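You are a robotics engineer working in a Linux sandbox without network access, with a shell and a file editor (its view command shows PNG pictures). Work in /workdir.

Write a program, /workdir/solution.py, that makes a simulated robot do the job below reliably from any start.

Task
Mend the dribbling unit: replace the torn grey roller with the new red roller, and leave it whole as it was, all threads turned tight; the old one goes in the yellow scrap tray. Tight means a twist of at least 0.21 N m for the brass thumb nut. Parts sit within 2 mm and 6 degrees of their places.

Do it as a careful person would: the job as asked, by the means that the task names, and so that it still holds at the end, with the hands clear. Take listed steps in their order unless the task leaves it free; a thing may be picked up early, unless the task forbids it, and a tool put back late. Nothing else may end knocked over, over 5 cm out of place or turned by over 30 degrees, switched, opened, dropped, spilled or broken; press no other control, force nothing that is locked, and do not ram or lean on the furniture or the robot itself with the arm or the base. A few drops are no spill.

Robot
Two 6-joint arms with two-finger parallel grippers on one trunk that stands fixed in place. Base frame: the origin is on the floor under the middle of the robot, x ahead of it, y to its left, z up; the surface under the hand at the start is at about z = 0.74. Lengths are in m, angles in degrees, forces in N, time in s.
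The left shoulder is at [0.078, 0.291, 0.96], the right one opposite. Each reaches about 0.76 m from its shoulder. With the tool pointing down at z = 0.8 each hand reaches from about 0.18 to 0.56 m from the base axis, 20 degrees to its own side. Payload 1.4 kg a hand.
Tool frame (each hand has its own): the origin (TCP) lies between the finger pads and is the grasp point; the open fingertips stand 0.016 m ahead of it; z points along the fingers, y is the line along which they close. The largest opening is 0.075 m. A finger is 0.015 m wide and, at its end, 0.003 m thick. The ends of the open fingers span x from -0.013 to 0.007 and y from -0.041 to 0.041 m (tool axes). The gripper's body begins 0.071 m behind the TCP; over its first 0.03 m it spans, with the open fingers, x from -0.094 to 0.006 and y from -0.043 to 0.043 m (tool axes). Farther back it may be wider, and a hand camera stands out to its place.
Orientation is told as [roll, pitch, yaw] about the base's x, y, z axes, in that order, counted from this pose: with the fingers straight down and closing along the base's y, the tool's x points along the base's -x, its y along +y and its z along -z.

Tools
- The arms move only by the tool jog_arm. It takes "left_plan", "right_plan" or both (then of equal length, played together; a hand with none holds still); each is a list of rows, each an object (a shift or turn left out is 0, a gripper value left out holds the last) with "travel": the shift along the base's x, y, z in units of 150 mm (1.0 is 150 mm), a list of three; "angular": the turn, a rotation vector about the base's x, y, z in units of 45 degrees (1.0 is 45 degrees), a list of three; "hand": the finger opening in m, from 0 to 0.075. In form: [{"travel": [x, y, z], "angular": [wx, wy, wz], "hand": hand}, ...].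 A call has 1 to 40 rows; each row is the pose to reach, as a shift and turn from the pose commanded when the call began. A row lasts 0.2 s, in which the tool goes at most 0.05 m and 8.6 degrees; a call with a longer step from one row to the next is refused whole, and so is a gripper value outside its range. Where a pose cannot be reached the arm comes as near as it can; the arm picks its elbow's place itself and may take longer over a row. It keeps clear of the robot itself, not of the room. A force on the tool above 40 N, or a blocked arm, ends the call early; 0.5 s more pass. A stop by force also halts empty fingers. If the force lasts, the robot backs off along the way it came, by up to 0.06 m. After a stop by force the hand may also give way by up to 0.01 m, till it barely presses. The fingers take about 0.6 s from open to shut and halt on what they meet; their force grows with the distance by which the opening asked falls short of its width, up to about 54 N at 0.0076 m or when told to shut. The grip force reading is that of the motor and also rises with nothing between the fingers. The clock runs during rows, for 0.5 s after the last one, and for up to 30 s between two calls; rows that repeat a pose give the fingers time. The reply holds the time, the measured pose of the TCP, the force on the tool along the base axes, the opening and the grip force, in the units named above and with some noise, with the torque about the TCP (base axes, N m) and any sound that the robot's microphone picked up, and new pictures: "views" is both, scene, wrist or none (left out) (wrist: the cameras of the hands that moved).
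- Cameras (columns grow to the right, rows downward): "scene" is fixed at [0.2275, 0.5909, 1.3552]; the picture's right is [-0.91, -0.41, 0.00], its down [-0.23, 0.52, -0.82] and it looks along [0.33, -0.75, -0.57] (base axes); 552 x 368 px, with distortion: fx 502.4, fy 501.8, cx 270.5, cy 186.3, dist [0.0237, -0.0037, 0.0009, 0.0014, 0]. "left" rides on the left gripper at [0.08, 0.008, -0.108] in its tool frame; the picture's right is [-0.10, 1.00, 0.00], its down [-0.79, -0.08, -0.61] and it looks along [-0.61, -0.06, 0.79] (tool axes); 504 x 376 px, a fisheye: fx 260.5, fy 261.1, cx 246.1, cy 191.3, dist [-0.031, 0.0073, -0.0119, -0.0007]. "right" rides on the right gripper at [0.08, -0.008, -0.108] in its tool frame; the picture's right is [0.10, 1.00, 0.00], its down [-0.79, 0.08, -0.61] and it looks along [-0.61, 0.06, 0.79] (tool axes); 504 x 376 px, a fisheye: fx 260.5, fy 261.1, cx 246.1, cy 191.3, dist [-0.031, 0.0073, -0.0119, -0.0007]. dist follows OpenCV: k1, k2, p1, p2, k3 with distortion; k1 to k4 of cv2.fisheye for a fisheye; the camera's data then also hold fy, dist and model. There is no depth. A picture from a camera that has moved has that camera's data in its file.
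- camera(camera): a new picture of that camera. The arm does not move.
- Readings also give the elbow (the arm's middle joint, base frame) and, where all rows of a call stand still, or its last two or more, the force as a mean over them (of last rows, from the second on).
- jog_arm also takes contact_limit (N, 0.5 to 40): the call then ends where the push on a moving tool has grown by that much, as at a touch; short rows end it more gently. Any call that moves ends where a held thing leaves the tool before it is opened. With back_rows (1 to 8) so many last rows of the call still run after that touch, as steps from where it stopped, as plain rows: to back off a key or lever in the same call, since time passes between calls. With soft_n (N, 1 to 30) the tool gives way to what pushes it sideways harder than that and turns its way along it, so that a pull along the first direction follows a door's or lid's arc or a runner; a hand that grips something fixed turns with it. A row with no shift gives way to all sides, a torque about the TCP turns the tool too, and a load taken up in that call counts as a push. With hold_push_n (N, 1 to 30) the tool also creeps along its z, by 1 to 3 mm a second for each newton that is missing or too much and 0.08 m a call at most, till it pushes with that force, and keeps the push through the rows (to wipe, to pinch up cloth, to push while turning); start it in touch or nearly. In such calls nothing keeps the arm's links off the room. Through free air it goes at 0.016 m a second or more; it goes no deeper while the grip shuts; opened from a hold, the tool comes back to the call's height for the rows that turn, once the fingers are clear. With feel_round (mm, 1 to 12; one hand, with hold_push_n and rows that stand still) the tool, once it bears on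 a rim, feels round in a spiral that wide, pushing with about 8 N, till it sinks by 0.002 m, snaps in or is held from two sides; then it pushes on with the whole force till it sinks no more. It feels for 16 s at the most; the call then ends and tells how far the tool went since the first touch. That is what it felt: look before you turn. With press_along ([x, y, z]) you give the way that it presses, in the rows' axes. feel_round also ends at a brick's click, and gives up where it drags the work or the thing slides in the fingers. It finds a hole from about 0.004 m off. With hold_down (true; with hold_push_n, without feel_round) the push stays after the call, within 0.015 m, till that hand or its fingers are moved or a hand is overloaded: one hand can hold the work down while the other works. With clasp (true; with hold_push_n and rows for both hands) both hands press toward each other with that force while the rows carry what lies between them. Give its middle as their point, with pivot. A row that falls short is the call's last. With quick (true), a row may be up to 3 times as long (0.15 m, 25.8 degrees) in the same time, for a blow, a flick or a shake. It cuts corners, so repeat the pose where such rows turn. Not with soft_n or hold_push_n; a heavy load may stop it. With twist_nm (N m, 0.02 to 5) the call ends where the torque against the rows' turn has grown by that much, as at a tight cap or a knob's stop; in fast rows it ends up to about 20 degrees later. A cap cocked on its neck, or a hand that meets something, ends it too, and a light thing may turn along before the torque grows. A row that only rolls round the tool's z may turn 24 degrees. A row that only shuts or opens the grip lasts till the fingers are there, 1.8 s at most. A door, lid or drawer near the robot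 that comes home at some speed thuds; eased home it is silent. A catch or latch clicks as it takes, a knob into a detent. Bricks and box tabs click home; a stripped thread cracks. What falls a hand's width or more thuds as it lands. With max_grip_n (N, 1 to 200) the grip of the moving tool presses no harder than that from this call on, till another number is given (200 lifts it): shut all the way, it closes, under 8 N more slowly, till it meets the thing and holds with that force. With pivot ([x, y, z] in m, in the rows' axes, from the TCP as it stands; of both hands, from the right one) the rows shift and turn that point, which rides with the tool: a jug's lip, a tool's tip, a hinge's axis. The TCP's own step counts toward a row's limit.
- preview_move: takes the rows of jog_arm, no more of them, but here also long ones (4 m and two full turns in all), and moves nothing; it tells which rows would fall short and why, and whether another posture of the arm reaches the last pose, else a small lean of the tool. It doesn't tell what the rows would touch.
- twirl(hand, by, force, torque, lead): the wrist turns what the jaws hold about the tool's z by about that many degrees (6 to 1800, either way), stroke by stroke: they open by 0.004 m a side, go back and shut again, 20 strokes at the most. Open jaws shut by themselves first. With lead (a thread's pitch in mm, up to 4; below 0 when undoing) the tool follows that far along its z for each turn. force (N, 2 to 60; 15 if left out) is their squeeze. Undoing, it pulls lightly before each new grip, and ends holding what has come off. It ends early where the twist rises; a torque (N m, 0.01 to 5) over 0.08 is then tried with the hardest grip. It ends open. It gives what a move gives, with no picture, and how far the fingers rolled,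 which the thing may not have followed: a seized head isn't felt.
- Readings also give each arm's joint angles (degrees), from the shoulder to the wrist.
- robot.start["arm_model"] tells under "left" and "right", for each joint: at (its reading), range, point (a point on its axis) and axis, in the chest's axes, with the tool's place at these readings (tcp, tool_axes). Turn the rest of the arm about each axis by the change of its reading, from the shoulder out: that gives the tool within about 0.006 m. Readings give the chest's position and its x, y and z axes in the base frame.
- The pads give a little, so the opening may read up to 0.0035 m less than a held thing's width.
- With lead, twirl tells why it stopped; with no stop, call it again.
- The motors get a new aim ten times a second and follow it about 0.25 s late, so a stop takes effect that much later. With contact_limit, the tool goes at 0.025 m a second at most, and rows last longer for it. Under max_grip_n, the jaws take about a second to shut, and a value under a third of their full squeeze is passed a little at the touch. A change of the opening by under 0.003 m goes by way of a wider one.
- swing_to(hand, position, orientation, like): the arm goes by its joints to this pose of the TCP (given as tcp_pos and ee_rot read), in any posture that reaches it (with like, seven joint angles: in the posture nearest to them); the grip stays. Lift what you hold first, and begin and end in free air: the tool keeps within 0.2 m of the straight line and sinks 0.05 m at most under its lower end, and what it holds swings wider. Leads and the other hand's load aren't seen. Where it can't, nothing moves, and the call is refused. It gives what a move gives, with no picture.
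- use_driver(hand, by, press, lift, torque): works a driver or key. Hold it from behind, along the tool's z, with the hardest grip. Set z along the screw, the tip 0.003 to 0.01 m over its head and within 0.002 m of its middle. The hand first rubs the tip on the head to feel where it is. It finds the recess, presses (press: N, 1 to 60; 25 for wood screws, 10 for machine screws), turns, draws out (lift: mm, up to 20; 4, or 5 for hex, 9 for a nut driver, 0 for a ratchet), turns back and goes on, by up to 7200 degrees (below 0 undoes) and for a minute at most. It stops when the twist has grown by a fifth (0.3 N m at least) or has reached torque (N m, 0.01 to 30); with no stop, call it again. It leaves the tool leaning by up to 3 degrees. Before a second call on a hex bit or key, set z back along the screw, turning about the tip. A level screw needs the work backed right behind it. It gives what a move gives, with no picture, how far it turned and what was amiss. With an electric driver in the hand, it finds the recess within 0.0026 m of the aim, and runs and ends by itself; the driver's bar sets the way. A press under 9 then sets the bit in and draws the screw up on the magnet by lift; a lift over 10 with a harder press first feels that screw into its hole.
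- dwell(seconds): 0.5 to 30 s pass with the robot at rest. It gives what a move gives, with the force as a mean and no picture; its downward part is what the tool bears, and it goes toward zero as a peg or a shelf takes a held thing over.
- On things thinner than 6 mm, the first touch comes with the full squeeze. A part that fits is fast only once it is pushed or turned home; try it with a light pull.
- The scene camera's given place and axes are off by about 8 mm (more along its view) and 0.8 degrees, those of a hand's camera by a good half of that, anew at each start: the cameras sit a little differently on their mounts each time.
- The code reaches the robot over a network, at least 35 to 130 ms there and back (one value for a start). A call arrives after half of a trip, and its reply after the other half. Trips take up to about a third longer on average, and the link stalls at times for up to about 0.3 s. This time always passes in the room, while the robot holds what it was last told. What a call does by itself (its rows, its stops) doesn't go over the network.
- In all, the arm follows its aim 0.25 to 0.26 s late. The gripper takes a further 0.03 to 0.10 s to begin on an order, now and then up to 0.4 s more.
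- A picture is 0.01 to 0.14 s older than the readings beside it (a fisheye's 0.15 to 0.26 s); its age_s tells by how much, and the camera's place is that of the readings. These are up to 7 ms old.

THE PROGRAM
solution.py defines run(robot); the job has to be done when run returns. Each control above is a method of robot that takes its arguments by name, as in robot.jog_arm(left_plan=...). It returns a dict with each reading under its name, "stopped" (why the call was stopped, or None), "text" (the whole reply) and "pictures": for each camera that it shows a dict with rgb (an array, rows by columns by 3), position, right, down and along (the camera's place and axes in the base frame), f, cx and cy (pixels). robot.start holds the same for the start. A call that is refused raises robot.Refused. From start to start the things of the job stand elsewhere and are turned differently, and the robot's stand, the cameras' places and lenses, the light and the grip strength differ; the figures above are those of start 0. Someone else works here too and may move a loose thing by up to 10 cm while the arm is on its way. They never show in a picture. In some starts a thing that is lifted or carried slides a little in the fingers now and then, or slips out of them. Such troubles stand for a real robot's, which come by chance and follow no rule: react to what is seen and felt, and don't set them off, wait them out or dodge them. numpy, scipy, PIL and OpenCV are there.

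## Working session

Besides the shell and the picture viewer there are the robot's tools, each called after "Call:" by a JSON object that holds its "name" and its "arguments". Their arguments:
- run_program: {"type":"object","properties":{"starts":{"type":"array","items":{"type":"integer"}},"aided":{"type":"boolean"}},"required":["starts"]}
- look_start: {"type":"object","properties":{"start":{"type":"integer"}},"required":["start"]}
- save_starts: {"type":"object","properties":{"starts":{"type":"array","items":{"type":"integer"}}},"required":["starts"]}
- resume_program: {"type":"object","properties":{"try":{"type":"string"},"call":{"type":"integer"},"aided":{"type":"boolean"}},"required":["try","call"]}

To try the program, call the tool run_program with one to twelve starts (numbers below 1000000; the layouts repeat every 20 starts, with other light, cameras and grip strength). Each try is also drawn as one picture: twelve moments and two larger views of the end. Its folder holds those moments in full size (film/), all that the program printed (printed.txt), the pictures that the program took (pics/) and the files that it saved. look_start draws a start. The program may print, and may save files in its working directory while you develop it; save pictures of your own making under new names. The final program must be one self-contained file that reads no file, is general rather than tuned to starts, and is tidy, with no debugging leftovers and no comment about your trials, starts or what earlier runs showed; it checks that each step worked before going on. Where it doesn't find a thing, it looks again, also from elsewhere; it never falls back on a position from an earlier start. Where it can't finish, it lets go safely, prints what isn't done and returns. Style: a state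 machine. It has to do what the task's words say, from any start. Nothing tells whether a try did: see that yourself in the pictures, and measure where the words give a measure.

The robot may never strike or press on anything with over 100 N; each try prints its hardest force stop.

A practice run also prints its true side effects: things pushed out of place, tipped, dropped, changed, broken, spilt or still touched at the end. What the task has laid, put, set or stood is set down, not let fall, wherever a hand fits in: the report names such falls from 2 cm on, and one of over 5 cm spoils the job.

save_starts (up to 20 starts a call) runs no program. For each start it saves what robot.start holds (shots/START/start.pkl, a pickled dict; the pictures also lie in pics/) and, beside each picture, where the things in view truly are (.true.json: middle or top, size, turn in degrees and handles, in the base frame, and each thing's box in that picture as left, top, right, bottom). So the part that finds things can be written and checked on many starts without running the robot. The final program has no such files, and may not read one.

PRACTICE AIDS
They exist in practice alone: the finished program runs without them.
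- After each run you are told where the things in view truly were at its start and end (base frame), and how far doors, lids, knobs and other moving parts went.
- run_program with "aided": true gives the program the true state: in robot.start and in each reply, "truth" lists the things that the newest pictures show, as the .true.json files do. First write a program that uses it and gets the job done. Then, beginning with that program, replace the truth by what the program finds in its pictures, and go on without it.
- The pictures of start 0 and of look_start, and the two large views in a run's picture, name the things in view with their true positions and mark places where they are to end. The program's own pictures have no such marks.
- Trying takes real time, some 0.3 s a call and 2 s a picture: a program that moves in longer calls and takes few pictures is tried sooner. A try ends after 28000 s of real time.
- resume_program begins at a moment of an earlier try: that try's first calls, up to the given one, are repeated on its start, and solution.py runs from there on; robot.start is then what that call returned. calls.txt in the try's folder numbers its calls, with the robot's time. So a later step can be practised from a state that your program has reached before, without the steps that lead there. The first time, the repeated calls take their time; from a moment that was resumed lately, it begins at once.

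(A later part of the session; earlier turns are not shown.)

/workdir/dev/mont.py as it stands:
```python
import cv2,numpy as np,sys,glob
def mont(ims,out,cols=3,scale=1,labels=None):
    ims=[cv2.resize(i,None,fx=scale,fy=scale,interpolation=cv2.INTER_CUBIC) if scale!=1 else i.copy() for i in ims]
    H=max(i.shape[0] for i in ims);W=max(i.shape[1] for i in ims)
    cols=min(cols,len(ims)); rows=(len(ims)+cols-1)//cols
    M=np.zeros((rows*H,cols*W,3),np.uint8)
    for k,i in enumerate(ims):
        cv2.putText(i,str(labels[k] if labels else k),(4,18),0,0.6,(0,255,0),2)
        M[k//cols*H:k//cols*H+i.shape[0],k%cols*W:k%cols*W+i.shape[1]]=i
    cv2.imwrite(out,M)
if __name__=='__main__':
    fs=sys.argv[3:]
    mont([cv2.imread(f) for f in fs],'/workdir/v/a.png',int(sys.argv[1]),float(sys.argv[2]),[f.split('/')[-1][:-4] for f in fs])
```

```bash
cd /workdir; cat src/g_bench.py
```

```text
# ------------------------------------------------------------------------ looking and moving

# Poses for the left hand, mirrored for the right: x, y, z in mm, yaw and lean in degrees.
PARK, PLAIN_VIEW = (240, 360, 970, 0, 5), (240, 360, 900, 0, -5)
LOOKOUTS = [(440, 250, 970, 0, 25), (440, 50, 970, -15, 25), (340, 170, 960, 0, 8), (360, 60, 970, -15, 8),
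            (400, 380, 950, 15, 20), (500, 170, 930, 0, 30), (280, 80, 930, -20, 0)]
HOVER = 45 * MM


def station(hand, x, y, z, yaw, lean):
    return tool_at(vec(x, y * hand.side, z), yaw * hand.side, lean)


class Bench:
    """What is known of the things on the table, and how the hands look and move among them."""

    def __init__(self, robot):
        self.hands = [Hand(robot, "left"), Hand(robot, "right")]
        self.table, self.unit = Table(), None
        self.nuts = [Part("brass thumb nut", NUT_KIND, seat) for seat in NUT_SEATS.values()]
        self.bridge = Part("blue clamp bridge", BRIDGE_KIND, BRIDGE_SEAT)
        self.old = Part("torn grey roller", OLD_KIND, ROLLER_SEAT)
        self.new = Part("new red roller", NEW_KIND, ROLLER_SEAT)
        self.tray = Part("yellow scrap tray", TRAY_KIND)
        self.parts = self.nuts + [self.bridge, self.old, self.new, self.tray]
        self.hand, self.held, self.grasp, self.hold = self.hands[0], None, None, None
        # Poses of the tool in which a grasp or a close look came to nothing; they are shunned from then on.
        self.mishaps, self.vain_looks, self.random = [], [], np.random.default_rng(0)

    def scene(self, *without):
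        """The unit and the parts whose places are known, but for the held one."""
        parts = [part for part in self.parts if not part.lost and part not in (self.held, *without)]
        return ([] if self.unit is None else [(RIG, self.unit)]) + [(part.kind.shape, part.frame) for part in parts]

    def in_view(self, *without):
        """The scene as the working hand's camera sees it: with the fingers and what they hold."""
        carried = [] if self.held in (None, *without) else [(self.held.kind.shape, self.hand.pose @ self.hold)]
        return self.scene(*without) + self.hand.own() + carried

    def clearances(self, centres, radii, scene):
        """How far each ball stays from the table and the scene, and from unknown things."""
        above = centres[:, 2] - TABLE_Z - radii
        known = np.minimum(above + 2 * MM, distance_to(scene, centres) - radii) if scene else above
        return known, above - self.table.at(self.table.height, centres)

    def use(self, hand):
        """Makes way for the other hand, if that is the one to work next."""
        if hand is not self.hand:
            self.park()
            self.hand = hand

    def park(self):
        self.travel(station(self.hand, *PARK))

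    def travel(self, goal, opening=None):
        """Goes up, over and down to a pose, no higher than the things on the way call for."""
        hand, start = self.hand, self.hand.goal
        centres, radii, _ = hand_spheres(round(max(hand.opening, opening or 0), 3))
        if self.held:
            load = apply(self.hold, self.held.kind.shape.points[::5])
            centres, radii = np.vstack([centres, load]), np.r_[radii, np.zeros(len(load))]
        for level in np.arange(min(start[2, 3], goal[2, 3]), 1.0, 0.012):
            try:
                up = hand.line(shifted(start, Z * max(level - start[2, 3], 0)))
                over = hand.line(shifted(goal, Z * max(level - goal[2, 3], 0)), up[-1])
                down = hand.line(goal, over[-1])
            except Trouble:
                break
            swept = np.vstack([apply(hand.pose_at(angles), centres) for angles in hand.rows(over, 0.012, 0.5) + over[:1]])
            known, unknown = self.clearances(swept, np.resize(radii, len(swept)), self.scene())
            if known.min() > 15 * MM and (unknown.min() > 5 * MM or level > TABLE_Z + 0.13):
                legs = [hand.rows(leg, step) for leg, step in ((up, 0.015), (over, 0.028), (down, 0.012))]
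                return hand.play([row for leg in legs for row in leg + leg[-1:]], opening)
        raise Trouble(f"the {hand.name} hand has no clear way to {goal[:3, 3].round(3)}")

    def look(self, needs_unit=False):
        """Takes a picture and, if the unit shows in it, learns from that where the hand truly is."""
        hand = self.hand
        view, tool = hand.look(), hand.pose
        fixed = [part for part in self.parts if part.seated and part is not self.held]
        unit = [(RIG, self.unit)] + [(part.kind.shape, part.frame) for part in fixed]
        for shift, degrees, reaches in ((4, 1.5, (16, 8, 4, 3)), (8, 3, (40, 24, 12, 6, 3, 3)))[:1 + needs_unit]:
            fit = Fit(view, unit, self.in_view(*fixed)[1:], freedom([shift] * 3, [degrees] * 3), tool[:3, 3], reaches)
            if fit.match > 0.38 and fit.count > 80:
                hand.learn(inverse(fit.motion) @ tool)
                view.camera = hand.pose @ hand.mount
                return view
        if needs_unit:
            raise Trouble("the unit does not show where it should")
        return view

    def sight(self, view, part, shifts, turns, reaches=(20, 10, 5, 3)):
        """Brings a part's pose up to date from a picture; false if it should show near its place and does not."""
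        others = self.in_view(part)
        sure, frame = refit(view, part.kind.colour, alone(part.kind), part.frame, others, freedom(shifts, turns), reaches)
        if sure > SURE:
            part.frame = frame
        return sure > SURE or view.visible(apply(part.frame, part.kind.shape.points), others).mean() < 0.3

    def calibrate(self):
        for hand in self.hands:
            hand.move(station(hand, *PARK), opening=0.075)
        for hand in self.hands:
            for shift in (vec(0, 0, 0), vec(40, 0, -20), vec(0, -60 * hand.side, 0), vec(60, 60 * hand.side, 0)):
                hand.move(shifted(station(hand, *PLAIN_VIEW), shift))
                if hand.calibrate(hand.look()):
                    break
            else:
                raise Trouble(f"the {hand.name} camera does not show the fingertips")
            hand.move(station(hand, *PARK))

    def register(self, view):
        """Finds the whole unit in a picture, with no guess, and learns the hand's pose from it."""
        hand, tool = self.hand, self.hand.pose
        sure, seen = recognise(view, UNIT_KIND, hand.own(), WHOLE_UNIT)
        if sure < 0.3:
            return
        if self.unit is None:
            level = nudged(seen, np.r_[0, 0, 0, np.cross(seen[:3, 2], Z)], tool[:3, 3])
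            self.unit = upright([*level[:2, 3], TABLE_Z], yaw_of(level))
            for part in self.nuts + [self.bridge, self.old]:
                part.frame, part.lost, part.seated = self.unit @ part.seat, False, True
        hand.learn(self.unit @ inverse(seen) @ tool)
        view.camera = hand.pose @ hand.mount

    def spot(self, view, part, to_beat=0.0):
        """Looks for a part that stands on the table; tells what the sighting is worth, near ones most."""
        sure, frame = recognise(view, part.kind, self.in_view(part))
        if sure < SURE:
            return 0.0
        ray = frame[:3, 3] - view.camera[:3, 3]
        if sure / norm(ray) > to_beat:
            part.lies_at(upright(frame[:3, 3] + ray * (TABLE_Z + part.kind.rest - frame[2, 3]) / ray[2], yaw_of(frame)))
        return sure / norm(ray)

    def survey(self):
        """Finds the unit, the new roller and the tray, and maps the table around them."""
        views, best = [], {self.new: 0.0, self.tray: 0.0}
        for lookouts in (LOOKOUTS[:3], LOOKOUTS[3:]):
            for hand, lookout in itertools.product(self.hands, lookouts):
                self.use(hand)
                self.travel(station(hand, *lookout))
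                view = hand.look()
                self.register(view)
                if hand.sightings:
                    views.append((view, hand.own()))
                    best = {part: max(worth, self.spot(view, part, worth)) for part, worth in best.items()}
            if all(hand.sightings for hand in self.hands) and all(best.values()):
                for view, fingers_then in views:
                    self.table.add(view, self.scene() + fingers_then)
                return
        missing = [part.name for part in best if part.lost] if all(hand.sightings for hand in self.hands) else ["unit"]
        raise Trouble("not found: " + ", ".join(missing))

    def search(self, part):
        """Looks for a lost part from here, then from each hand's lookouts, and follows up what shows."""
        last, examined = settled(part.kind.shape, part.frame, self.scene())[:3, 3], []
        hands = sorted(self.hands, key=lambda hand: hand is not self.hand)
        for hand, lookout in [(self.hand, None), *itertools.product(hands, LOOKOUTS)]:
            if lookout:
                self.use(hand)
                self.travel(station(hand, *lookout), 0.075)
            view = self.look()
            if part is self.tray:
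                if self.spot(view, part):
                    return
                continue
            points = [point for _, point in leads(view, part.kind, self.scene(), self.in_view())]
            points = [point for point in points if all(norm(point - other) > 0.025 for other in examined)]
            points = sorted(points, key=lambda point: norm(point - last))[:2]
            if lookout is None:
                points.insert(0 if part.kind.colour == GREY else 2, last)
            for point in points:
                examined.append(point)
                if self.examine(part, point):
                    return
        raise Trouble(f"the {part.name} is nowhere to be seen")

    def viewpoints(self, point):
        """The hand, and two poses of it, to see a point from two sides; no poses if no hand gets there."""
        above, aim = np.r_[point[:2], max(point[2] + 0.085, TABLE_Z + 0.11)], point + 10 * MM * Z
        centres, radii, _ = hand_spheres(0.075)
        yaws, pairs = np.arange(-105, 106, 15) + self.random.uniform(-7, 7), []
        for hand, (lean, back, worth) in itertools.product(self.hands, ((22, 0, 1), (38, 0.04, 0.7), (2, -0.01, 0.5))):
            tools, rated = [shifted(tool_at(above, yaw, lean), -back * spun(Z, yaw)[:3, 0]) for yaw in yaws], {}
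            for index, (tool, ease) in enumerate(zip(tools, hand.ease(tools))):
                eye = (tool @ hand.mount)[:3, 3]
                hidden = cast(placed(self.scene(), pose(-eye)), unit_vector(aim - eye)[None])[0][0] < norm(aim - eye) - 12 * MM
                if ease > 4 and self.clearances(apply(tool, centres), radii, [])[1].min() > 0:
                    faults = hidden + sum(gap(tool, other) < 0.04 for other in self.vain_looks)
                    rated[index] = min(ease, 25) * worth * 0.3 ** faults * (1 if hand is self.hand else 0.7)
            pairs += [(min(rated[first], rated[second]) * min(second - first, 4), hand, [tools[first], tools[second]])
                      for first, second in itertools.combinations(rated, 2) if 2 <= second - first <= 5]
        return max(pairs, key=lambda pair: pair[0], default=(0, None, []))[1:]

    def look_closely(self, point):
        """Two views of a point from different sides, each with the fingers as they stood."""
        hand, tools = self.viewpoints(point)
        sights = []
        self.vain_looks += tools
        for tool in tools:
            self.use(hand)
            self.travel(tool, 0.075)
            sights.append((self.look(), hand.own()))
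        return sights

    def verify(self, part, sights):
        """Checks that a part shows where it belongs; if not, it counts as loose or lost from now on."""
        home = self.unit @ part.seat if part.seated else part.frame
        slack = 1.5 if part.seated else 6
        fits = [refit(view, part.kind.colour, alone(part.kind), home, self.scene(part) + own,
                      freedom([slack] * 3, [slack] * 3), (12, 6, 3, 3)) for view, own in sights]
        frames = [frame for sure, frame in fits if sure > SURE]
        if not frames:
            part.lose()
            raise Trouble(f"the {part.name} is not where it was left")
        if not part.seated or min(norm((frame - home)[:3, 3]) for frame in frames) > part.kind.play:
            self.found(part, frames[0])

    def found(self, part, frame):
        """Takes in where a part was seen, and whether that is in its seat."""
        kind, seat, self.vain_looks = part.kind, self.unit @ part.seat, []
        seat = shifted(seat, Z * np.clip((frame - seat)[2, 3], 0, kind.thread))
        askew = norm((frame - seat)[:3, :3] @ (np.eye(3) if kind.axis is None else kind.axis))
        part.seated = norm((frame - seat)[:3, 3]) < kind.play and askew < (0.2 if kind.thread else 0.05)
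        part.tight = False
        part.lies_at(seat if part.seated else frame)

    def verify_unit(self):
        sights = self.look_closely(self.unit[:3, 3] + 50 * MM * Z)
        for part in self.parts:
            if part.seated:
                self.verify(part, sights)

    def examine(self, part, point):
        """Looks at a point closely, while in doubt from other sides too, and finds a part near it however it lies."""
        kind, scene = part.kind, self.scene()
        seeds = [seed for seed in (settled(kind.shape, part.frame, scene), self.unit @ part.seat) if norm(seed[:3, 3] - point) < 0.1]
        for _ in range(3):
            sure, frame = identify(kind, point, seeds, [(view, scene + own) for view, own in self.look_closely(point)], scene)
            if sure > (SURE if kind.colour == GREY else QUITE_SURE):
                self.found(part, frame)
            if sure < DOUBTFUL or not part.lost:
                break
            seeds, point = seeds + [frame], apply(frame, kind.shape.middle) - 10 * MM * Z
        return not part.lost
```

```bash
cd /workdir; cat src/h_carry.py
```

```text
# ---------------------------------------------------------------------------------- carrying

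def turned(part, frames):
    """These poses of a part, each in all the turns that leave the part the same."""
    return [frame @ spin for frame in frames for spin in part.kind.turns]


class Porter(Bench):
    """Chooses grasps and free spots, picks parts up and puts them down."""

    def merit(self, hand, part, frames, grasps):
        """How comfortably a hand holds a part, by grasp and pose, and gets there; minus infinity where it cannot."""
        frames = np.reshape(frames, (-1, 4, 4))
        tools = frames @ np.reshape([grasp.tool for grasp in grasps], (-1, 1, 4, 4))
        values = np.full(tools.shape[:2], -np.inf)
        pairs = np.argwhere((tools[..., 2, 2] < -0.62) & (np.abs(tools[..., 2, 1]) < 0.45))
        ways = np.reshape([grasps[row].way_out(frames[column]) for row, column in pairs], (-1, 3))
        ends = np.array([tools[tuple(pairs.T)]] * 2)
        ends[1, :, :3, 3] += HOVER * ways + 20 * MM * Z
        scene = self.scene(part)
        for (row, column), way, ease in zip(pairs, ways, hand.ease(ends).min(axis=0) - 4 if len(pairs) else ()):
            if ease > 0:
                room, drawback = self.room_for(part, frames[column], grasps[row], way, scene)
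                values[row, column] = min(room, ease, 16) - drawback
        return values

    def room_for(self, part, frame, grasp, way, scene):
        """The room that the hand and a part have on their way from a pose, and what else speaks against it."""
        (centres, radii, tips), tool = hand_spheres(grasp.opening), frame @ grasp.tool
        path = np.r_[np.outer(vec(0, 7, 14, 22, 32, 45), way), HOVER * way + np.outer(vec(20, 45), Z)]
        for shifts in (path[:1], path):
            swept = (apply(tool, centres) + shifts[:, None]).reshape(-1, 3)
            known, unknown = (values.reshape(len(shifts), -1) / MM
                              for values in self.clearances(swept, np.tile(radii, len(shifts)), scene))
            least = min(5 * known[:, tips].min(), 1.5 * (known[:, ~tips].min() - 3))
            if least <= 0:
                return -np.inf, 0
        carried = (apply(frame, part.kind.shape.points[::4]) + path[2:5, None]).reshape(-1, 3)
        if distance_to(scene, carried).min() < -2 * MM or distance_to([(part.kind.shape, frame)], swept).min() < 0.5 * MM:
            return -np.inf, 0
        return least, (grasp.cost + 0.4 * np.clip(8 - unknown[0, ~tips].min(), 0, 40) + 12 * abs(tool[2, 1])
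                       + 8 * sum(gap(tool, other) < 0.025 for other in self.mishaps))

    def merits(self, part, grasps, frames, wanted=True):
        """Merit by hand, grasp and pose; of the hands' grasps only the wanted ones are rated."""
        table = np.full((len(self.hands), len(grasps), len(frames)), -np.inf)
        for hand, rated, marks in zip(self.hands, table, np.broadcast_to(wanted, table.shape[:2])):
            rated[marks] = self.merit(hand, part, frames, list(itertools.compress(grasps, marks)))
        return table

    def parking(self, part, rolls=(0,)):
        """Poses for a part on bare table, clear of everything, as near to the unit as may be."""
        shape, scene = part.kind.shape, self.scene(part)
        grid = np.array([(x, y, 0) for x in np.arange(-0.21, 0.04, 0.015) for y in np.arange(-0.3, 0.31, 0.015)])
        grid = self.unit[:3, 3] + grid[np.argsort(np.linalg.norm(grid + 0.05 * X, axis=1))]
        spots = []
        for yaw in part.kind.yaws if rolls == (0,) else range(0, 360, 30):
            points = grid[:, None] + apply(spun(Z, yaw), shape.points[::4] * [1, 1, 0])
            things = distance_to(scene, (points + 5 * MM * Z).reshape(-1, 3)).reshape(len(grid), -1)
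            free = grid[(self.table.at(self.table.room, points).min(axis=1) > 16 * MM) & (things.min(axis=1) > 32 * MM)]
            for _ in range(5 if rolls == (0,) else 3):
                if len(free):
                    for roll in rolls:
                        attitude = spun(Z, yaw) @ spun(Y, roll)
                        spots.append(shifted(attitude, free[0] - Z * apply(attitude, shape.points)[:, 2].min()))
                    free = free[np.linalg.norm(free - free[0], axis=1) > 0.06]
        return spots

    def detour(self, part, taking, leaving):
        """Merit, by hand, grasp and free spot, of stopping there for another grasp; and the spots."""
        spots = self.parking(part)
        wanted = [np.isfinite(table) & (table >= np.sort(table, axis=None)[-3]) for table in (taking, leaving)]
        between = self.merits(part, part.kind.grasps, turned(part, spots), wanted[0] | wanted[1])
        between = between.reshape(*taking.shape, len(spots), len(part.kind.turns)).max(axis=3)
        onward = np.minimum(between, leaving[..., None]).max(axis=(0, 1))
        return np.minimum(np.minimum(between, taking[..., None]), onward), spots

    def carry(self, part, places):
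        """Takes a part to one of some places, or a step nearer to where a grasp gets it there."""
        grasps, sources = part.kind.grasps, turned(part, [part.frame])
        start = self.merits(part, grasps, sources)
        taking, leaving = start.max(axis=2), self.merits(part, grasps, turned(part, places)).max(axis=2, initial=-np.inf)
        values, by_spot = np.minimum(taking, leaving), None
        if values.max() < 3 and np.isfinite(taking.max()):
            table, spots = self.detour(part, taking, leaving)
            if table.max(initial=-np.inf) > values.max() + 4:
                values, by_spot = table.max(axis=2), table
        if not np.isfinite(values.max()):
            return self.rescue(part)
        best = self.take(part, grasps, sources, start, values)
        self.put(places if by_spot is None else [spot for spot, value in zip(spots, by_spot[best]) if value > values[best] - 2])

    def rescue(self, part):
        """Takes an awkwardly lying part as it can be had, and sets it down as near to upright as it gets."""
        grasps, sources = part.kind.rescues, turned(part, [part.frame])
        start = self.merits(part, grasps, sources)
        taking = start.max(axis=2)
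        for rolls in part.kind.stands:
            places = turned(part, self.parking(part, rolls))
            values = np.minimum(taking, self.merits(part, grasps, places, np.isfinite(taking)).max(axis=2, initial=-np.inf))
            if np.isfinite(values.max()):
                self.take(part, grasps, sources, start, values)
                return self.set_down()
        raise Trouble(f"no hand can take the {part.name} as it lies")

    def take(self, part, grasps, sources, start, values):
        """Picks a part up with the hand and the grasp of most value, and tells which they are."""
        best = np.unravel_index(np.argmax(values + [[hand is self.hand] for hand in self.hands]), values.shape)
        self.use(self.hands[best[0]])
        part.frame = sources[start[best].argmax()]
        self.pick(part, grasps[best[1]])
        return best

    def pick(self, part, grasp):
        hand, way = self.hand, grasp.way_out(part.frame)
        self.mishaps.append(part.frame @ grasp.tool)
        self.travel(shifted(part.frame @ grasp.tool, way * HOVER), grasp.opening)
        for height, slack in ((18 * MM, 5), (0, 2)):
            view, planned = self.look(part.seated), part.frame
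            shifts, turns = ((0.5, 0.5, 0.5), (0.3, 0.3, 0.3)) if part.seated else ((slack, slack, slack / 2), (0.8, 0.8, slack))
            if not self.sight(view, part, shifts, turns) or gap(part.frame, planned) > 0.025:
                part.lose()
                raise Trouble(f"the {part.name} is no longer where it was seen")
            if part is self.new and height == 0:
                self.check_gear(view)
            hand.creep(shifted(part.frame @ grasp.tool, way * height))
        self.mishaps.pop()
        hand.grip(grasp.width - 9 * MM)
        part.frame = part.frame @ spun(Z, grasp.askew)
        self.lift(part, grasp, 30 * MM)

    def check_gear(self, view):
        """Makes sure at which end the new roller has its gear."""
        part, basis = self.new, freedom((2, 2, 2), (1, 1, 2))
        (kept, _), (swapped, frame) = (refit(view, RED, alone(part.kind), part.frame @ spun(Z, half), self.in_view(part),
                                             basis, (7, 3, 3)) for half in (0, 180))
        if swapped > kept:
            part.lies_at(frame)
            raise Trouble("the new roller lies the other way round")

    def lift(self, part, grasp, height):
        """Lifts the part that the fingers have shut on, and sees how it sits in them."""
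        hand = self.hand
        self.held, self.grasp, self.hold, part.seated = part, grasp, inverse(hand.pose) @ part.frame, False
        self.feel_hold()
        hand.move(shifted(hand.goal, grasp.way_out(part.frame) * height), 0.008)
        self.see_hold(self.look())

    def holds(self):
        return self.held is not None and abs(self.hand.opening - self.grasp.width + 1 * MM) < 4 * MM

    def feel_hold(self):
        if not self.holds():
            raise Trouble(f"the fingers do not hold the {self.held.name}")

    def see_hold(self, view, needed=False):
        """Brings up to date how the held part sits between the fingers."""
        self.feel_hold()
        part, tool, fits = self.held, self.hand.pose, []
        for basis, reaches in ((freedom((1.5, 1, 1.5), (1, 3, 1), tool), (10, 5, 3, 3)),
                               (freedom((5, 1, 5), (2, 12, 2), tool), (40, 20, 10, 5, 3, 3))):
            fits.append(refit(view, part.kind.colour, alone(part.kind), tool @ self.hold, self.in_view(part), basis, reaches))
            if surest(fits)[0] > QUITE_SURE:
                break
        sure, frame = surest(fits)
        if sure > SURE:
            self.hold = inverse(tool) @ frame
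        elif needed:
            raise Trouble(f"the {part.name} does not show between the fingers")

    def choose(self, places):
        """The best of some places for the held part, as it sits in the fingers now; None if none will do."""
        frames, grasp, here = turned(self.held, places), replace(self.grasp, tool=inverse(self.hold)), self.hand.goal
        values = self.merit(self.hand, self.held, frames, [grasp])[0] - [gap(frame @ grasp.tool, here) / 0.03 for frame in frames]
        return frames[values.argmax()] if np.isfinite(values).any() else None

    def set_down(self):
        """Puts the held part on a free spot, upright if the hand can."""
        for rolls in self.held.kind.stands:
            places = self.parking(self.held, rolls)
            if self.choose(places) is not None:
                return self.put(places)
        raise Trouble(f"there is no free spot for the {self.held.name}")

    def put(self, places):
        """Sets the held part down in its seat, in the tray or on the table."""
        part, hand, place = self.held, self.hand, self.choose(places)
        if place is None:
            raise Trouble(f"the {part.name} does not get to its place as it is held")
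        seating = norm((self.unit @ part.seat - place)[:3, 3]) < 10 * MM
        heights = part.kind.hovers if seating else (35 * MM, 10 * MM)
        self.travel(shifted(place, Z * heights[0]) @ inverse(self.hold))
        view = self.look(seating)
        self.see_hold(view, seating)
        if not seating:
            place = self.confirm(view, place)
        for _ in range(3 if seating else 1):
            for height in heights[1:]:
                hand.creep(shifted(place, Z * height) @ inverse(self.hold))
                self.see_hold(self.look(seating), seating)
            if seating:
                self.align(place, heights[-1])
            if self.lower(place, seating):
                return self.release(place, seating)
        raise Trouble(f"the {part.name} does not go down into its place")

    def confirm(self, view, place):
        """Sees that the tray, or the bare table, is still under a place; gives the place as it is now."""
        tray, part = self.tray, self.held
        if self.in_tray(place):
            within = inverse(tray.frame) @ place
            if not self.sight(view, tray, (6, 6, 3), (1, 1, 4), (30, 14, 7, 3)):
                tray.lose()
                raise Trouble("the tray is no longer where it was seen")
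            return tray.frame @ within
        self.table.add(view, self.in_view(), shaded=True)
        if self.table.at(self.table.room, apply(place, part.kind.shape.points)).min() < 6 * MM:
            raise Trouble(f"something lies where the {part.name} was to go")
        return place

    def in_tray(self, frame):
        return not self.tray.lost and (np.abs(inverse(self.tray.frame) @ frame)[:3, 3] < vec(50, 75, 30)).all()

    def miss(self, place):
        """How far the held part is from a place, along the table and upward."""
        frame, ends = self.hand.pose @ self.hold, np.outer([-0.4, 0.4], Y) * self.held.kind.length
        errors = apply(frame, ends) - apply(place, ends)
        return np.linalg.norm(errors[:, :2], axis=1).max(), errors[:, 2].mean()

    def align(self, place, height):
        for _ in range(3):
            if self.miss(place)[0] < 1 * MM:
                return
            self.hand.rise(6 * MM)
            self.hand.creep(shifted(place, Z * height) @ inverse(self.hold))
            self.see_hold(self.look(True), True)

    def lower(self, place, seating):
        """Lets the held part sink, feeling for the way in where it catches on a rim; tells whether it is down."""
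        hand = self.hand
        try:
            hand.press(int(self.miss(place)[1] / (2 * MM)) + 4)
            for options in ({}, {"feel_round": 3}, {})[:3 if seating else 1]:
                if self.miss(place)[1] > 3 * MM:
                    hand.press(5 if options else min(int(self.miss(place)[1] / (2 * MM)) + 3, 20), **options)
        finally:
            hand.rest()
        self.feel_hold()
        return self.miss(place)[1] < (3.5 if seating else 8) * MM

    def release(self, place, seating):
        part, hand = self.held, self.hand
        hand.grip(self.grasp.width + 11 * MM)
        self.held, part.frame = None, place if seating else hand.pose @ self.hold
        hand.move(shifted(hand.goal, self.grasp.way_out(place) * 30 * MM), 0.008)
        if not self.sight(self.look(seating), part, (2, 2, 2), (4, 4, 3), (14, 7, 3, 3)):
            part.lose()
            raise Trouble(f"the {part.name} is not where it was put")
        if seating and norm((part.frame - place)[:3, 3]) > part.kind.play:
            raise Trouble(f"the {part.name} does not sit in its seat")
        part.seated = seating
        part.lies_at(place if seating else part.frame)

    def let_go(self):
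        """As a last resort, lowers what is held till it bears on something and opens the fingers."""
        if self.held:
            self.hand.press(39)
            self.hand.rest()
            self.hand.grip(self.grasp.opening)
            self.held = None
            self.hand.rise(HOVER)
```

```bash
cd /workdir; cat src/i_job.py
```

```text
# -------------------------------------------------------------------------------- thumb nuts

PITCH, THREAD_TURNS = 1 * MM, 6
NUT_GRASP, NUT_OPEN, NUT_SHUT = on_nut(0), 38 * MM, 18 * MM
# Twists as read, in N m; the joints' friction may account for 0.12 of them.
FREE_TWIST, SLIP_TWIST, TIGHT_TWIST = 0.2, 0.35, 0.44


class Spanner:
    """Turns a thumb nut on its stud, stroke by stroke, with a hand that leans to reach it."""

    def __init__(self, bench, nut):
        self.bench, self.nut, self.seat = bench, nut, bench.unit @ nut.seat
        windows = [(self.window(hand), hand) for hand in bench.hands]
        (self.low, self.high), self.hand = max(windows, key=lambda pair: np.ptp(pair[0]) + 25 * (pair[1] is bench.hand))
        if self.high - self.low < 30:
            raise Trouble("no hand has room to turn the thumb nut")

    @property
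    def height(self):
        return self.nut.frame[2, 3] - self.seat[2, 3]

    def grasp(self, yaw, lift=0.0):
        return shifted(self.seat @ on_nut(yaw).tool, Z * (self.height + lift))

    def window(self, hand):
        """The widest range of yaws, 120 degrees at the most, in which a hand's joints are at ease."""
        yaws = np.arange(-110, 111, 5)
        eases = hand.ease([self.grasp(yaw) for yaw in yaws])
        ranges = [(end - start, eases[start:end + 1].min(), start, end)
                  for start in range(len(yaws)) for end in range(start, min(start + 25, len(yaws)))]
        _, _, start, end = max((entry for entry in ranges if entry[1] > 16), default=(0, 0, 0, 0))
        return yaws[start], yaws[end]

    def yaw(self):
        return yaw_of(inverse(self.seat) @ self.hand.pose)

    def arc(self, start, end, lift=0.0):
        return [self.grasp(yaw, lift) for yaw in np.linspace(start, end, int(abs(end - start) / 5) + 2)]

    def approach(self, start, end):
        """Comes over the nut and sees where the hand truly is along the strokes to come."""
        bench, hand = self.bench, self.hand
        bench.use(hand)
        bench.travel(self.grasp(end, 35 * MM), NUT_OPEN)
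        bench.look(True)
        for yaw in (end, (start + end) / 2, start):
            hand.play(hand.rows(hand.chain(self.arc(self.yaw(), yaw, 14 * MM))))
            bench.look(True)

    def take_hold(self, yaw):
        """Opens the fingers, swings back above the nut and grips it again."""
        hand = self.hand
        back = hand.chain(self.arc(self.yaw(), yaw, 12 * MM))
        down = hand.chain([self.grasp(yaw)], back[-1])
        hand.play([hand.target, back[1], back[1]] + hand.rows(back[1:], pace=1.2) + back[-1:] + hand.rows(down, 0.006), NUT_OPEN)
        hand.grip(NUT_SHUT)
        if abs(hand.opening - NUT_GRASP.width + 1 * MM) > 4 * MM or gap(hand.pose, hand.goal) > 8 * MM:
            raise Trouble("the fingers missed the thumb nut")

    def stroke(self, start, end, **options):
        """One grip and turn; tells by how many turns it moved the nut, and whether it was stopped."""
        self.take_hold(start)
        before, stopped = self.yaw(), False
        try:
            self.hand.play(self.hand.rows(self.hand.chain(self.arc(start, end))), **options)
        except Stopped:
            stopped = True
        turns = (self.yaw() - before) / 360
        self.nut.frame = shifted(self.seat, Z * np.clip(self.height + turns * PITCH, 0, NUT_KIND.thread))
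        return abs(turns), stopped

    def comes_off(self):
        """Pulls lightly at the gripped nut; a free one rises with the hand."""
        hand, before = self.hand, self.hand.pose[2, 3]
        try:
            hand.rise(11 * MM)
        except Stopped:
            return False
        free = hand.pose[2, 3] - before > 6 * MM and hand.opening > NUT_GRASP.width - 5 * MM
        if free:
            self.nut.frame = shifted(self.nut.frame, Z * (hand.pose[2, 3] - before))
        else:
            hand.rise(-11 * MM)
        return free

    def unscrew(self):
        """Turns the nut till it comes off the stud, and lifts it."""
        self.approach(self.low, self.high)
        turns, self.nut.tight = self.height / PITCH, False
        while turns < THREAD_TURNS + 0.05:
            turns += max(self.stroke(self.low, self.high)[0], 0.1)
        for _ in range(3 * THREAD_TURNS):
            self.stroke(self.low, (self.low + 2 * self.high) / 3)
            if self.comes_off():
                return self.bench.lift(self.nut, NUT_GRASP, 18 * MM)
            self.stroke(self.low, self.high)
        raise Trouble("the thumb nut does not come off")

    def screw_on(self):
        """Runs the nut down till it bears on the bridge, and tightens it."""
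        self.approach(self.high, self.low)
        turns = 0.0
        while turns < 2 * THREAD_TURNS:
            moved, stopped = self.stroke(self.high, self.low, twist_nm=0.2)
            turns += max(moved, 0.1)
            if stopped and self.tighten():
                self.hand.grip(NUT_OPEN)
                self.hand.rest()
                self.hand.rise(30 * MM)
                return
        raise Trouble("the thumb nut does not get tight")

    def tighten(self):
        """Tells whether the nut got tight: the twist reached its mark, or held till the fingers slipped."""
        peaks = []
        for start in self.high - np.array([8, 20, 33]):
            peaks.append(self.wring(start))
            if not FREE_TWIST < peaks[-1] < TIGHT_TWIST:
                return peaks[-1] >= TIGHT_TWIST
        return sorted(peaks)[1] > SLIP_TWIST

    def wring(self, start):
        """Grips the nut and turns it on in small steps; gives the highest twist that lasted over two of them."""
        hand, twists, peak = self.hand, [0.0], 0.0
        self.take_hold(start)
        for yaw in np.arange(start - 3, max(start - 45, self.low), -3):
            hand.play(hand.chain([self.grasp(yaw)])[1:] * 2)
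            twists.append(hand.torque[2])
            peak = max(peak, min(twists[-1], twists[-2] + 0.05))
            if peak >= TIGHT_TWIST or twists[-1] < peak - 0.2 or (peak < FREE_TWIST and start - yaw > 18):
                break
        return peak


# ------------------------------------------------------------------------- the state machine

State = Enum("State", "SURVEY REMOVE_NUT REMOVE_BRIDGE SCRAP_OLD FIT_NEW FIT_BRIDGE FIT_NUT INSPECT RECOVER GIVE_UP DONE")
TASKS = {State.SURVEY: "find the unit, the new roller and the tray", State.REMOVE_NUT: "take the thumb nuts off",
         State.REMOVE_BRIDGE: "take the bridge off", State.SCRAP_OLD: "put the torn roller in the tray",
         State.FIT_NEW: "fit the new roller", State.FIT_BRIDGE: "put the bridge back",
         State.FIT_NUT: "screw the thumb nuts on tight", State.INSPECT: "look the unit over"}
TROUBLES, VISITS, INSPECTIONS = 8, 20, 3


class Job:
    """Each state's method does one step and gives the next state; trouble leads to RECOVER."""

    def __init__(self, robot):
        # A picture or a pose that makes no sense ends in one of the last two errors.
        self.bench, self.setbacks = Porter(robot), (Trouble, robot.Refused, ValueError, cv2.error)
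        self.state = self.task = State.SURVEY
        self.troubles, self.visits, self.surveyed = Counter(), Counter(), False

    def run(self):
        while self.state is not State.DONE:
            self.step()

    def step(self):
        if self.state in TASKS:
            self.task = self.state
            self.visits[self.task] += 1
        if self.troubles[self.task] >= TROUBLES or self.visits[self.task] > VISITS:
            self.state = State.GIVE_UP
        try:
            self.state = getattr(self, self.state.name.lower())()
        except self.setbacks as trouble:
            print(f"Trying to {TASKS[self.task]}: {trouble}")
            self.troubles[self.task] += 1
            self.state = State.RECOVER

    def next_state(self):
        """What is to be done next, as things stand."""
        bench = self.bench
        if not self.surveyed:
            return State.SURVEY
        scrapped = bench.in_tray(bench.old.frame)
        if not (bench.new.seated and bench.bridge.seated) and not all(nut.on_table for nut in bench.nuts):
            return State.REMOVE_NUT
        if not bench.new.seated and not bench.bridge.on_table:
            return State.REMOVE_BRIDGE
        steps = ((scrapped, State.SCRAP_OLD), (bench.new.seated, State.FIT_NEW), (bench.bridge.seated, State.FIT_BRIDGE),
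                 (all(nut.tight for nut in bench.nuts), State.FIT_NUT))
        return next((state for done, state in steps if not done), State.INSPECT)

    def survey(self):
        self.bench.calibrate()
        self.bench.survey()
        self.surveyed = True
        return self.next_state()

    def remove_nut(self):
        bench = self.bench
        nut = min((nut for nut in bench.nuts if not nut.on_table), key=lambda nut: nut.seated)
        if nut.seated:
            Spanner(bench, nut).unscrew()
            bench.set_down()
        else:
            bench.carry(nut, bench.parking(nut))
        return self.next_state()

    def remove_bridge(self):
        bench = self.bench
        bench.carry(bench.bridge, bench.parking(bench.bridge))
        return self.next_state()

    def scrap_old(self):
        bench = self.bench
        beds = [upright(vec(0, y, 19), yaw + half) for y in (-17, 17) for yaw in (-35, 0, 35) for half in (0, 180)]
        bench.carry(bench.old, [bench.tray.frame @ bed for bed in beds])
        return self.next_state()

    def fit(self, part):
        self.bench.carry(part, [shifted(self.bench.unit @ part.seat, Z * part.kind.thread)])
        return self.next_state()

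    def fit_new(self):
        return self.fit(self.bench.new)

    def fit_bridge(self):
        return self.fit(self.bench.bridge)

    def fit_nut(self):
        nut = min((nut for nut in self.bench.nuts if not nut.tight), key=lambda nut: (nut.on_table, not nut.seated))
        if not nut.seated:
            return self.fit(nut)
        Spanner(self.bench, nut).screw_on()
        nut.tight = True
        return self.next_state()

    def inspect(self):
        """Measures each part's place in the unit, sees the torn roller in the tray, and takes the hands away."""
        bench = self.bench
        bench.verify_unit()
        try:
            bench.verify(bench.old, bench.look_closely(bench.old.frame[:3, 3]))
        except Trouble:
            bench.tray.lose()
            raise
        if self.next_state() is not State.INSPECT:
            return self.next_state() if self.visits[State.INSPECT] < INSPECTIONS else State.GIVE_UP
        bench.park()
        print("The new roller is in, both thumb nuts are tight and the torn roller lies in the tray.")
        return State.DONE

    def recover(self):
        """Gets clear, sets down what is held, and finds again what was lost."""
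        bench = self.bench
        self.get_clear()
        if bench.held:
            bench.see_hold(bench.look())
            bench.set_down()
        if self.surveyed:
            for part in reversed(bench.parts):
                if part.lost:
                    bench.search(part)
            if self.troubles[self.task] % 3 == 0:
                bench.verify_unit()
        return self.next_state()

    def get_clear(self):
        bench, hand = self.bench, self.bench.hand
        if not bench.holds():
            if bench.held:
                bench.held.frame = hand.pose @ bench.hold
                bench.held.lose()
                bench.held = None
            hand.grip(min(hand.opening + 12 * MM, 0.075))
        clear = shifted(hand.goal, Z * max(TABLE_Z + 0.115 - hand.goal[2, 3], 0))
        try:
            hand.move(clear, 0.008)
        except Trouble:
            hand.move(shifted(clear, X * np.clip(0.42 - clear[0, 3], -25 * MM, 25 * MM)), 0.008)

    def give_up(self):
        """Lets go of what is held where it has something under it, takes the hands away and tells what is left."""
        bench = self.bench
        for action in (self.get_clear, lambda: bench.held and bench.set_down(), bench.let_go, bench.park):
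            try:
                action()
            except self.setbacks as trouble:
                print(f"Letting go: {trouble}")
        print("Not done: " + "; ".join(task for state, task in TASKS.items() if state.value >= self.task.value))
        return State.DONE


def run(robot):
    Job(robot).run()
```

```bash
cd /workdir; ls runs/041_start104 runs/041_start106 | head -60; grep -n "####" runs/041_start104/trace.txt | cut -c1-200; echo; grep -n "####" runs/041_start106/trace.txt | cut -c1-200; cat dev/ckload.py; cat dev/lib.py | head -50
```

```text
runs/041_start104:
calls.txt
ck_029_REMOVE_NUT.pkl
film.png
printed.txt
solution.py
trace.txt

runs/041_start106:
calls.txt
ck_029_REMOVE_NUT.pkl
film.png
log.pkl
printed.txt
solution.py
trace.txt
118: 144| ######## SCENARIO brass thumb nut sponge 0 [1 0] (290 242 740.3 y-26 t0) [507 102 803] y-90 t0 [291 240 747] y139 t0
233: 231| #### TROUBLE the brass thumb nut is nowhere to be seen
286: 265| ######## RESULT True 1 [507 102 803] y-90 t0 [402 156 747] y119 t0
297: 265| #### SKIP brass thumb nut sponge
322: 291| ######## SCENARIO brass thumb nut tray 0 [0 1] (502 -108 740.3 y141 t0) [507 102 803] y-90 t0 [ 498 -109  747] y21 t0
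385: 324| ######## RESULT True 0 [507 102 803] y-90 t0 [386 -41 747] y25 t0
409: 352| ######## SCENARIO new red roller sponge 0 [ 0 -1] (277 169 753.0 y32 t0) [274 173 753] y-58 t3
507: 407| ######## RESULT True 0 [333 198 753] y-90 t27
531: 428| #### SETUP TROUBLE the new red roller does not go down into its place
572: 469| ######## SCENARIO new red roller ball 0 [-1  0] (416 387 753.0 y-98 t0) [414 384 753] y172 t40
645: 511| ######## RESULT True 0 [370 169 753] y-180 t51
656: 511| #### SKIP brass thumb nut ball

97: 117| #### SKIP brass thumb nut ball
119: 143| ######## SCENARIO brass thumb nut sponge 0 [1 0] (295 177 740.3 y28 t0) [507   2 803] y-90 t0 [293 191 747] y149 t0
198: 189| ######## RESULT True 0 [507   2 803] y-90 t0 [390  19 747] y158 t0
209: 189| #### SKIP brass thumb nut sponge
234: 216| ######## SCENARIO brass thumb nut tray 0 [0 1] (582 -200 740.3 y50 t0) [507   2 803] y-90 t0 [ 544 -205  747] y148 t0
297: 249| ######## RESULT True 0 [507   2 803] y-90 t0 [ 396 -102  747] y149 t0
308: 249| #### SKIP brass thumb nut tray
330: 276| ######## SCENARIO new red roller ball 0 [-1  0] (448 252 753.0 y170 t0) [443 250 753] y76 t9
398: 318| ######## RESULT True 0 [360  36 753] y25 t9
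from lib import *
class R:
    class Refused(Exception): pass
def ckload(run,name):
    D=pickle.load(open(f'/workdir/runs/{run}/log.pkl','rb'))
    r=R(); r.start=dict(D['start'],pictures=pickle.load(open('/workdir/shots/0/start.pkl','rb'))['pictures'])
    job=Job(r); b=job.bench; S=pickle.load(open(f'/workdir/runs/{run}/{name}','rb'))
    for k,v in S['job'].items(): setattr(job,k,State[v] if isinstance(v,str) else v)
    b.unit,b.hold,b.hand=S['unit'],S['hold'],b.hands[S['hand']]; vars(b.table).update(S['table']); b.grasp=Grasp(**S['grasp']) if S.get('grasp') else NUT_GRASP; b.held=None if S['held'] is None else b.parts[S['held']]
    for p,d in zip(b.parts,S['parts']): vars(p).update(d)
    for h,d in zip(b.hands,S['hands']):
        z=d.pop('zero'); vars(h).update(d); h.nominal=Linkage(*h.model); h.linkage=Linkage(*h.model); h.linkage.zero=z
    return job,b
import glob,pickle,sys
for _f in sorted(glob.glob('/workdir/src/[a-y]_*.py')): exec(compile(open(_f).read(),_f,'exec'))
from mont import mont
np.set_printoptions(precision=2,suppress=True,linewidth=200)
def draw(view,moving,others=(),s=3,box=None,gamma=0.6,pad=12,col=None):
    im=(255*np.clip(view.rgb[:,:,::-1]/255.,0,1)**gamma).astype(np.uint8)
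    e=Edges(view,list(moving),list(others),3)
    if box is None:
        if len(e.pixels)==0: box=(0,0,504,376)
        else:
            lo=np.maximum(e.pixels.min(0)-pad,0).astype(int);hi=(e.pixels.max(0)+pad).astype(int); box=(*lo,*hi)
    x0,y0,x1,y1=box
    c=cv2.resize(im[y0:y1,x0:x1],None,fx=s,fy=s,interpolation=cv2.INTER_CUBIC)
    if len(e.pixels):
      pl,w=e.nearest(np.zeros(len(e.pixels)),0.8)
      for p,ww in zip(e.pixels,w):
        q=((p-[x0,y0]+.5)*s-.5)*16
        cv2.circle(c,(int(q[0]),int(q[1])),14,col or ((0,255,0) if ww>0.3 else (0,0,255)),-1,cv2.LINE_AA,4)
    return c
def load(run):
    D=pickle.load(open(f'/workdir/runs/{run}/log.pkl','rb'))
    for l in D['log']:
        v=View(l['pic']); v.camera=l['camera']; l['view']=v; l['tool']=l['camera']@inverse(l['mount'])
    return D
def ortho(view,origin,u,v,ur,vr,s=8,gamma=0.7,step=5):
    us=np.arange(ur[0],ur[1],1/s); vs=np.arange(vr[0],vr[1],1/s)
    P=origin+us[None,:,None]*u*MM+vs[:,None,None]*v*MM
    px=view.project(P).astype(np.float32)
    im=cv2.remap((255*np.clip(view.rgb[:,:,::-1]/255.,0,1)**gamma).astype(np.uint8),px[...,0],px[...,1],cv2.INTER_CUBIC)
    for a in range(int(np.ceil(ur[0]/step))*step,int(ur[1]),step):
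        x=int((a-ur[0])*s); cv2.line(im,(x,im.shape[0]-8),(x,im.shape[0]),(0,255,255),1)
        if a%(2*step)==0: cv2.putText(im,str(a),(x-10,im.shape[0]-10),0,0.4,(0,255,255),1)
        for b in range(int(np.ceil(vr[0]/step))*step,int(vr[1]),step): cv2.circle(im,(x,int((b-vr[0])*s)),1,(0,0,255),-1)
    for b in range(int(np.ceil(vr[0]/step))*step,int(vr[1]),step):
        if b%(2*step)==0: cv2.putText(im,str(b),(2,int((b-vr[0])*s)+4),0,0.4,(0,255,255),1)
    return im
```

```bash
cd /workdir; sed -n 97,212p runs/041_start106/trace.txt | grep -v "refit\|learn" | cut -c1-210; ls -la runs/041_start106
```

```text
 117| #### SKIP brass thumb nut ball
 117|   merits [16.0, 16.0] 8s
 117|   merits [16.0, 16.0] 6s
 118|   travel r (423 -114 804.2 y91 t30) lag [-1.1 -1.0 -0.4] o43.6 F[-3.2 -0.8 0.8] Tz-0.01 20s
 121|   creep r (424 -113 776.2 y90 t30) lag [-1.6 -0.4 -1.4] o43.6 F[0.8 -0.4 0.6] Tz0.03 2s
 124|   creep r (426 -114 760.1 y90 t29) lag [-0.6 -1.3 -1.1] o43.6 F[-0.9 -0.4 1.8] Tz-0.02 2s
 128|   lift brass thumb nut w28 s0.0 [507   2 803] y-90 t0 [ 398 -103  777] y122 t0 6s
 128|   choose (295 177 740.3 y118 t0) 0s
 129|   travel r (297 170 795.1 y118 t30) lag [-0.6 -1.2 -0.1] o25.7 F[0.0 1.6 0.5] Tz0.04 6s
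 132|   creep r (300 174 770.1 y118 t30) lag [1.5 0.8 -0.4] o25.7 F[0.1 0.2 2.3] Tz-0.04 5s
 135|   press r (301 174 762.2 y118 t30) lag [2.5 1.1 -8.3] o25.7 F[-0.7 -0.6 0.4] Tz0.03 7s
 136|   lower [4.2 1.7][507   2 803] y-90 t0 [293 191 747] y149 t1 9s
 140|   release [507   2 803] y-90 t0 [293 191 747] y149 t0 | [491 -50 797] y-90 t0 | [476 -50 778] y-90 t0 | [413 152 753] y95 t0 11s
 143|   travel r (511 -48 868.7 y4 t30) lag [2.1 -0.1 -0.5] o74.8 F[3.3 3.0 0.0] Tz0.06 5s
 143| ######## SCENARIO brass thumb nut sponge 0 [1 0] (295 177 740.3 y28 t0) [507   2 803] y-90 t0 [293 191 747] y149 t0
 148|   travel r (535 -98 896.1 y-28 t22) lag [-0.6 -0.1 0.0] o74.8 F[-5.2 -1.7 -0.4] Tz0.05 3s
 151|   travel r (537 -99 895.6 y32 t22) lag [1.4 -0.5 -0.6] o74.8 F[-1.6 -0.4 -1.3] Tz-0.02 2s
 153|   identify 0.00 (529 -90 805.6 y4 t4)
 153|   examine False [535.2 -98.3 811.1] (535 -98 815.0 y4 t0) [507   2 803] y-90 t0 [293 191 747] y149 t0 14s
 154|   travel r (440 -251 969.2 y-0 t25) lag [-0.1 -0.7 -0.8] o74.8 F[1.8 1.0 0.5] Tz0.04 3s
 157|   travel r (440 -49 969.7 y15 t25) lag [0.5 1.2 -0.3] o74.8 F[-4.1 -3.6 -1.8] Tz0.09 3s
 160|   travel r (238 -361 969.7 y0 t5) lag [-1.7 -0.7 -0.3] o74.8 F[2.5 -0.5 1.0] Tz-0.05 4s
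 161|   travel l (303 189 849.3 y-109 t22) lag [2.4 0.2 -0.7] o75.1 F[-2.7 1.1 0.2] Tz-0.02 2s
 164|   travel l (302 190 850.3 y-47 t22) lag [0.6 0.6 0.3] o75.1 F[3.0 -0.5 0.6] Tz0.05 2s
 166|   identify 0.58 (299 182 740.9 y-0 t1)
 166|   examine True [301.0 189.0 740.0] (299 182 740.9 y142 t1) [507   2 803] y-90 t0 [293 191 747] y149 t0 37s
 166|   merits [16.0, 16.0] 0s
 166|   merits [16.0, 16.0] 1s
 167|   travel l (302 184 806.3 y-99 t30) lag [2.2 -2.5 1.0] o43.9 F[-1.0 0.8 3.4] Tz0.02 10s
 170|   creep l (301 187 775.6 y-98 t29) lag [3.0 -0.7 -0.3] o44.0 F[-0.3 0.5 1.3] Tz-0.06 5s
 173|   creep l (297 188 757.1 y-98 t29) lag [-0.6 1.5 -1.3] o44.0 F[-3.2 1.4 3.4] Tz0.02 2s
 177|   lift brass thumb nut w28 s0.0 [507   2 803] y-90 t0 [291 191 778] y149 t0 6s
 177|   choose (409 12 740.3 y-90 t0) 0s
 178|   travel l (408 19 793.3 y-90 t29) lag [-1.1 -0.8 -1.0] o25.7 F[-3.1 2.9 0.3] Tz-0.02 5s
 181|   creep l (411 22 767.9 y-89 t29) lag [0.6 0.9 -2.6] o25.7 F[-4.2 1.2 0.1] Tz0.05 3s
 184|   press l (410 22 759.4 y-89 t28) lag [-0.5 1.9 -11.5] o25.7 F[-1.0 0.1 1.5] Tz0.00 3s
 185|   lower [2.2 -0.3][507   2 803] y-90 t0 [390  19 747] y158 t0 4s
 189|   release [507   2 803] y-90 t0 [390  19 747] y158 t0 | [491 -50 797] y-90 t0 | [476 -50 778] y-90 t0 | [413 152 753] y95 t0 5s
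 189| ######## RESULT True 0 [507   2 803] y-90 t0 [390  19 747] y158 t0
 189|   merits [16.0, 16.0] 15s
 189|   merits [-inf, -inf] 0s
 189|   merits [16.0, 16.0] 14s
 189|   merits [-inf, -inf] 0s
 189|   merits [16.0, 16.0] 7s
 189|   merits [-inf, -inf] 0s
 189|   merits [16.0, 16.0] 8s
 189|   merits [-inf, -inf] 0s
 189|   merits [16.0, 16.0] 11s
 189|   merits [-inf, -inf] 0s
 189| #### SKIP brass thumb nut sponge
 189|   merits [16.0, 16.0] 10s
 189|   merits [-inf, 16.0] 3s
 190|   travel l (239 361 970.2 y0 t5) lag [-1.4 1.4 0.2] o38.9 F[-2.2 -1.9 -1.3] Tz0.02 14s
total 44100
drwxr-xr-x   2 agent agent     4096 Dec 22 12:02 .
drwxr-xr-x 128 agent agent     4096 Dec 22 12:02 ..
-rw-r--r--   1 agent agent     6062 Jan  1  1970 calls.txt
-rw-r--r--   1 agent agent  3733045 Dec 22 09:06 ck_029_REMOVE_NUT.pkl
-rw-r--r--   1 agent agent  1354009 Jan  1  1970 film.png
-rw-r--r--   1 agent agent 39907562 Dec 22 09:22 log.pkl
-rw-r--r--   1 agent agent        0 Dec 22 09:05 printed.txt
-rw-r--r--   1 agent agent   106422 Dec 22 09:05 solution.py
-rw-r--r--   1 agent agent    31444 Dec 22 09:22 trace.txt
```

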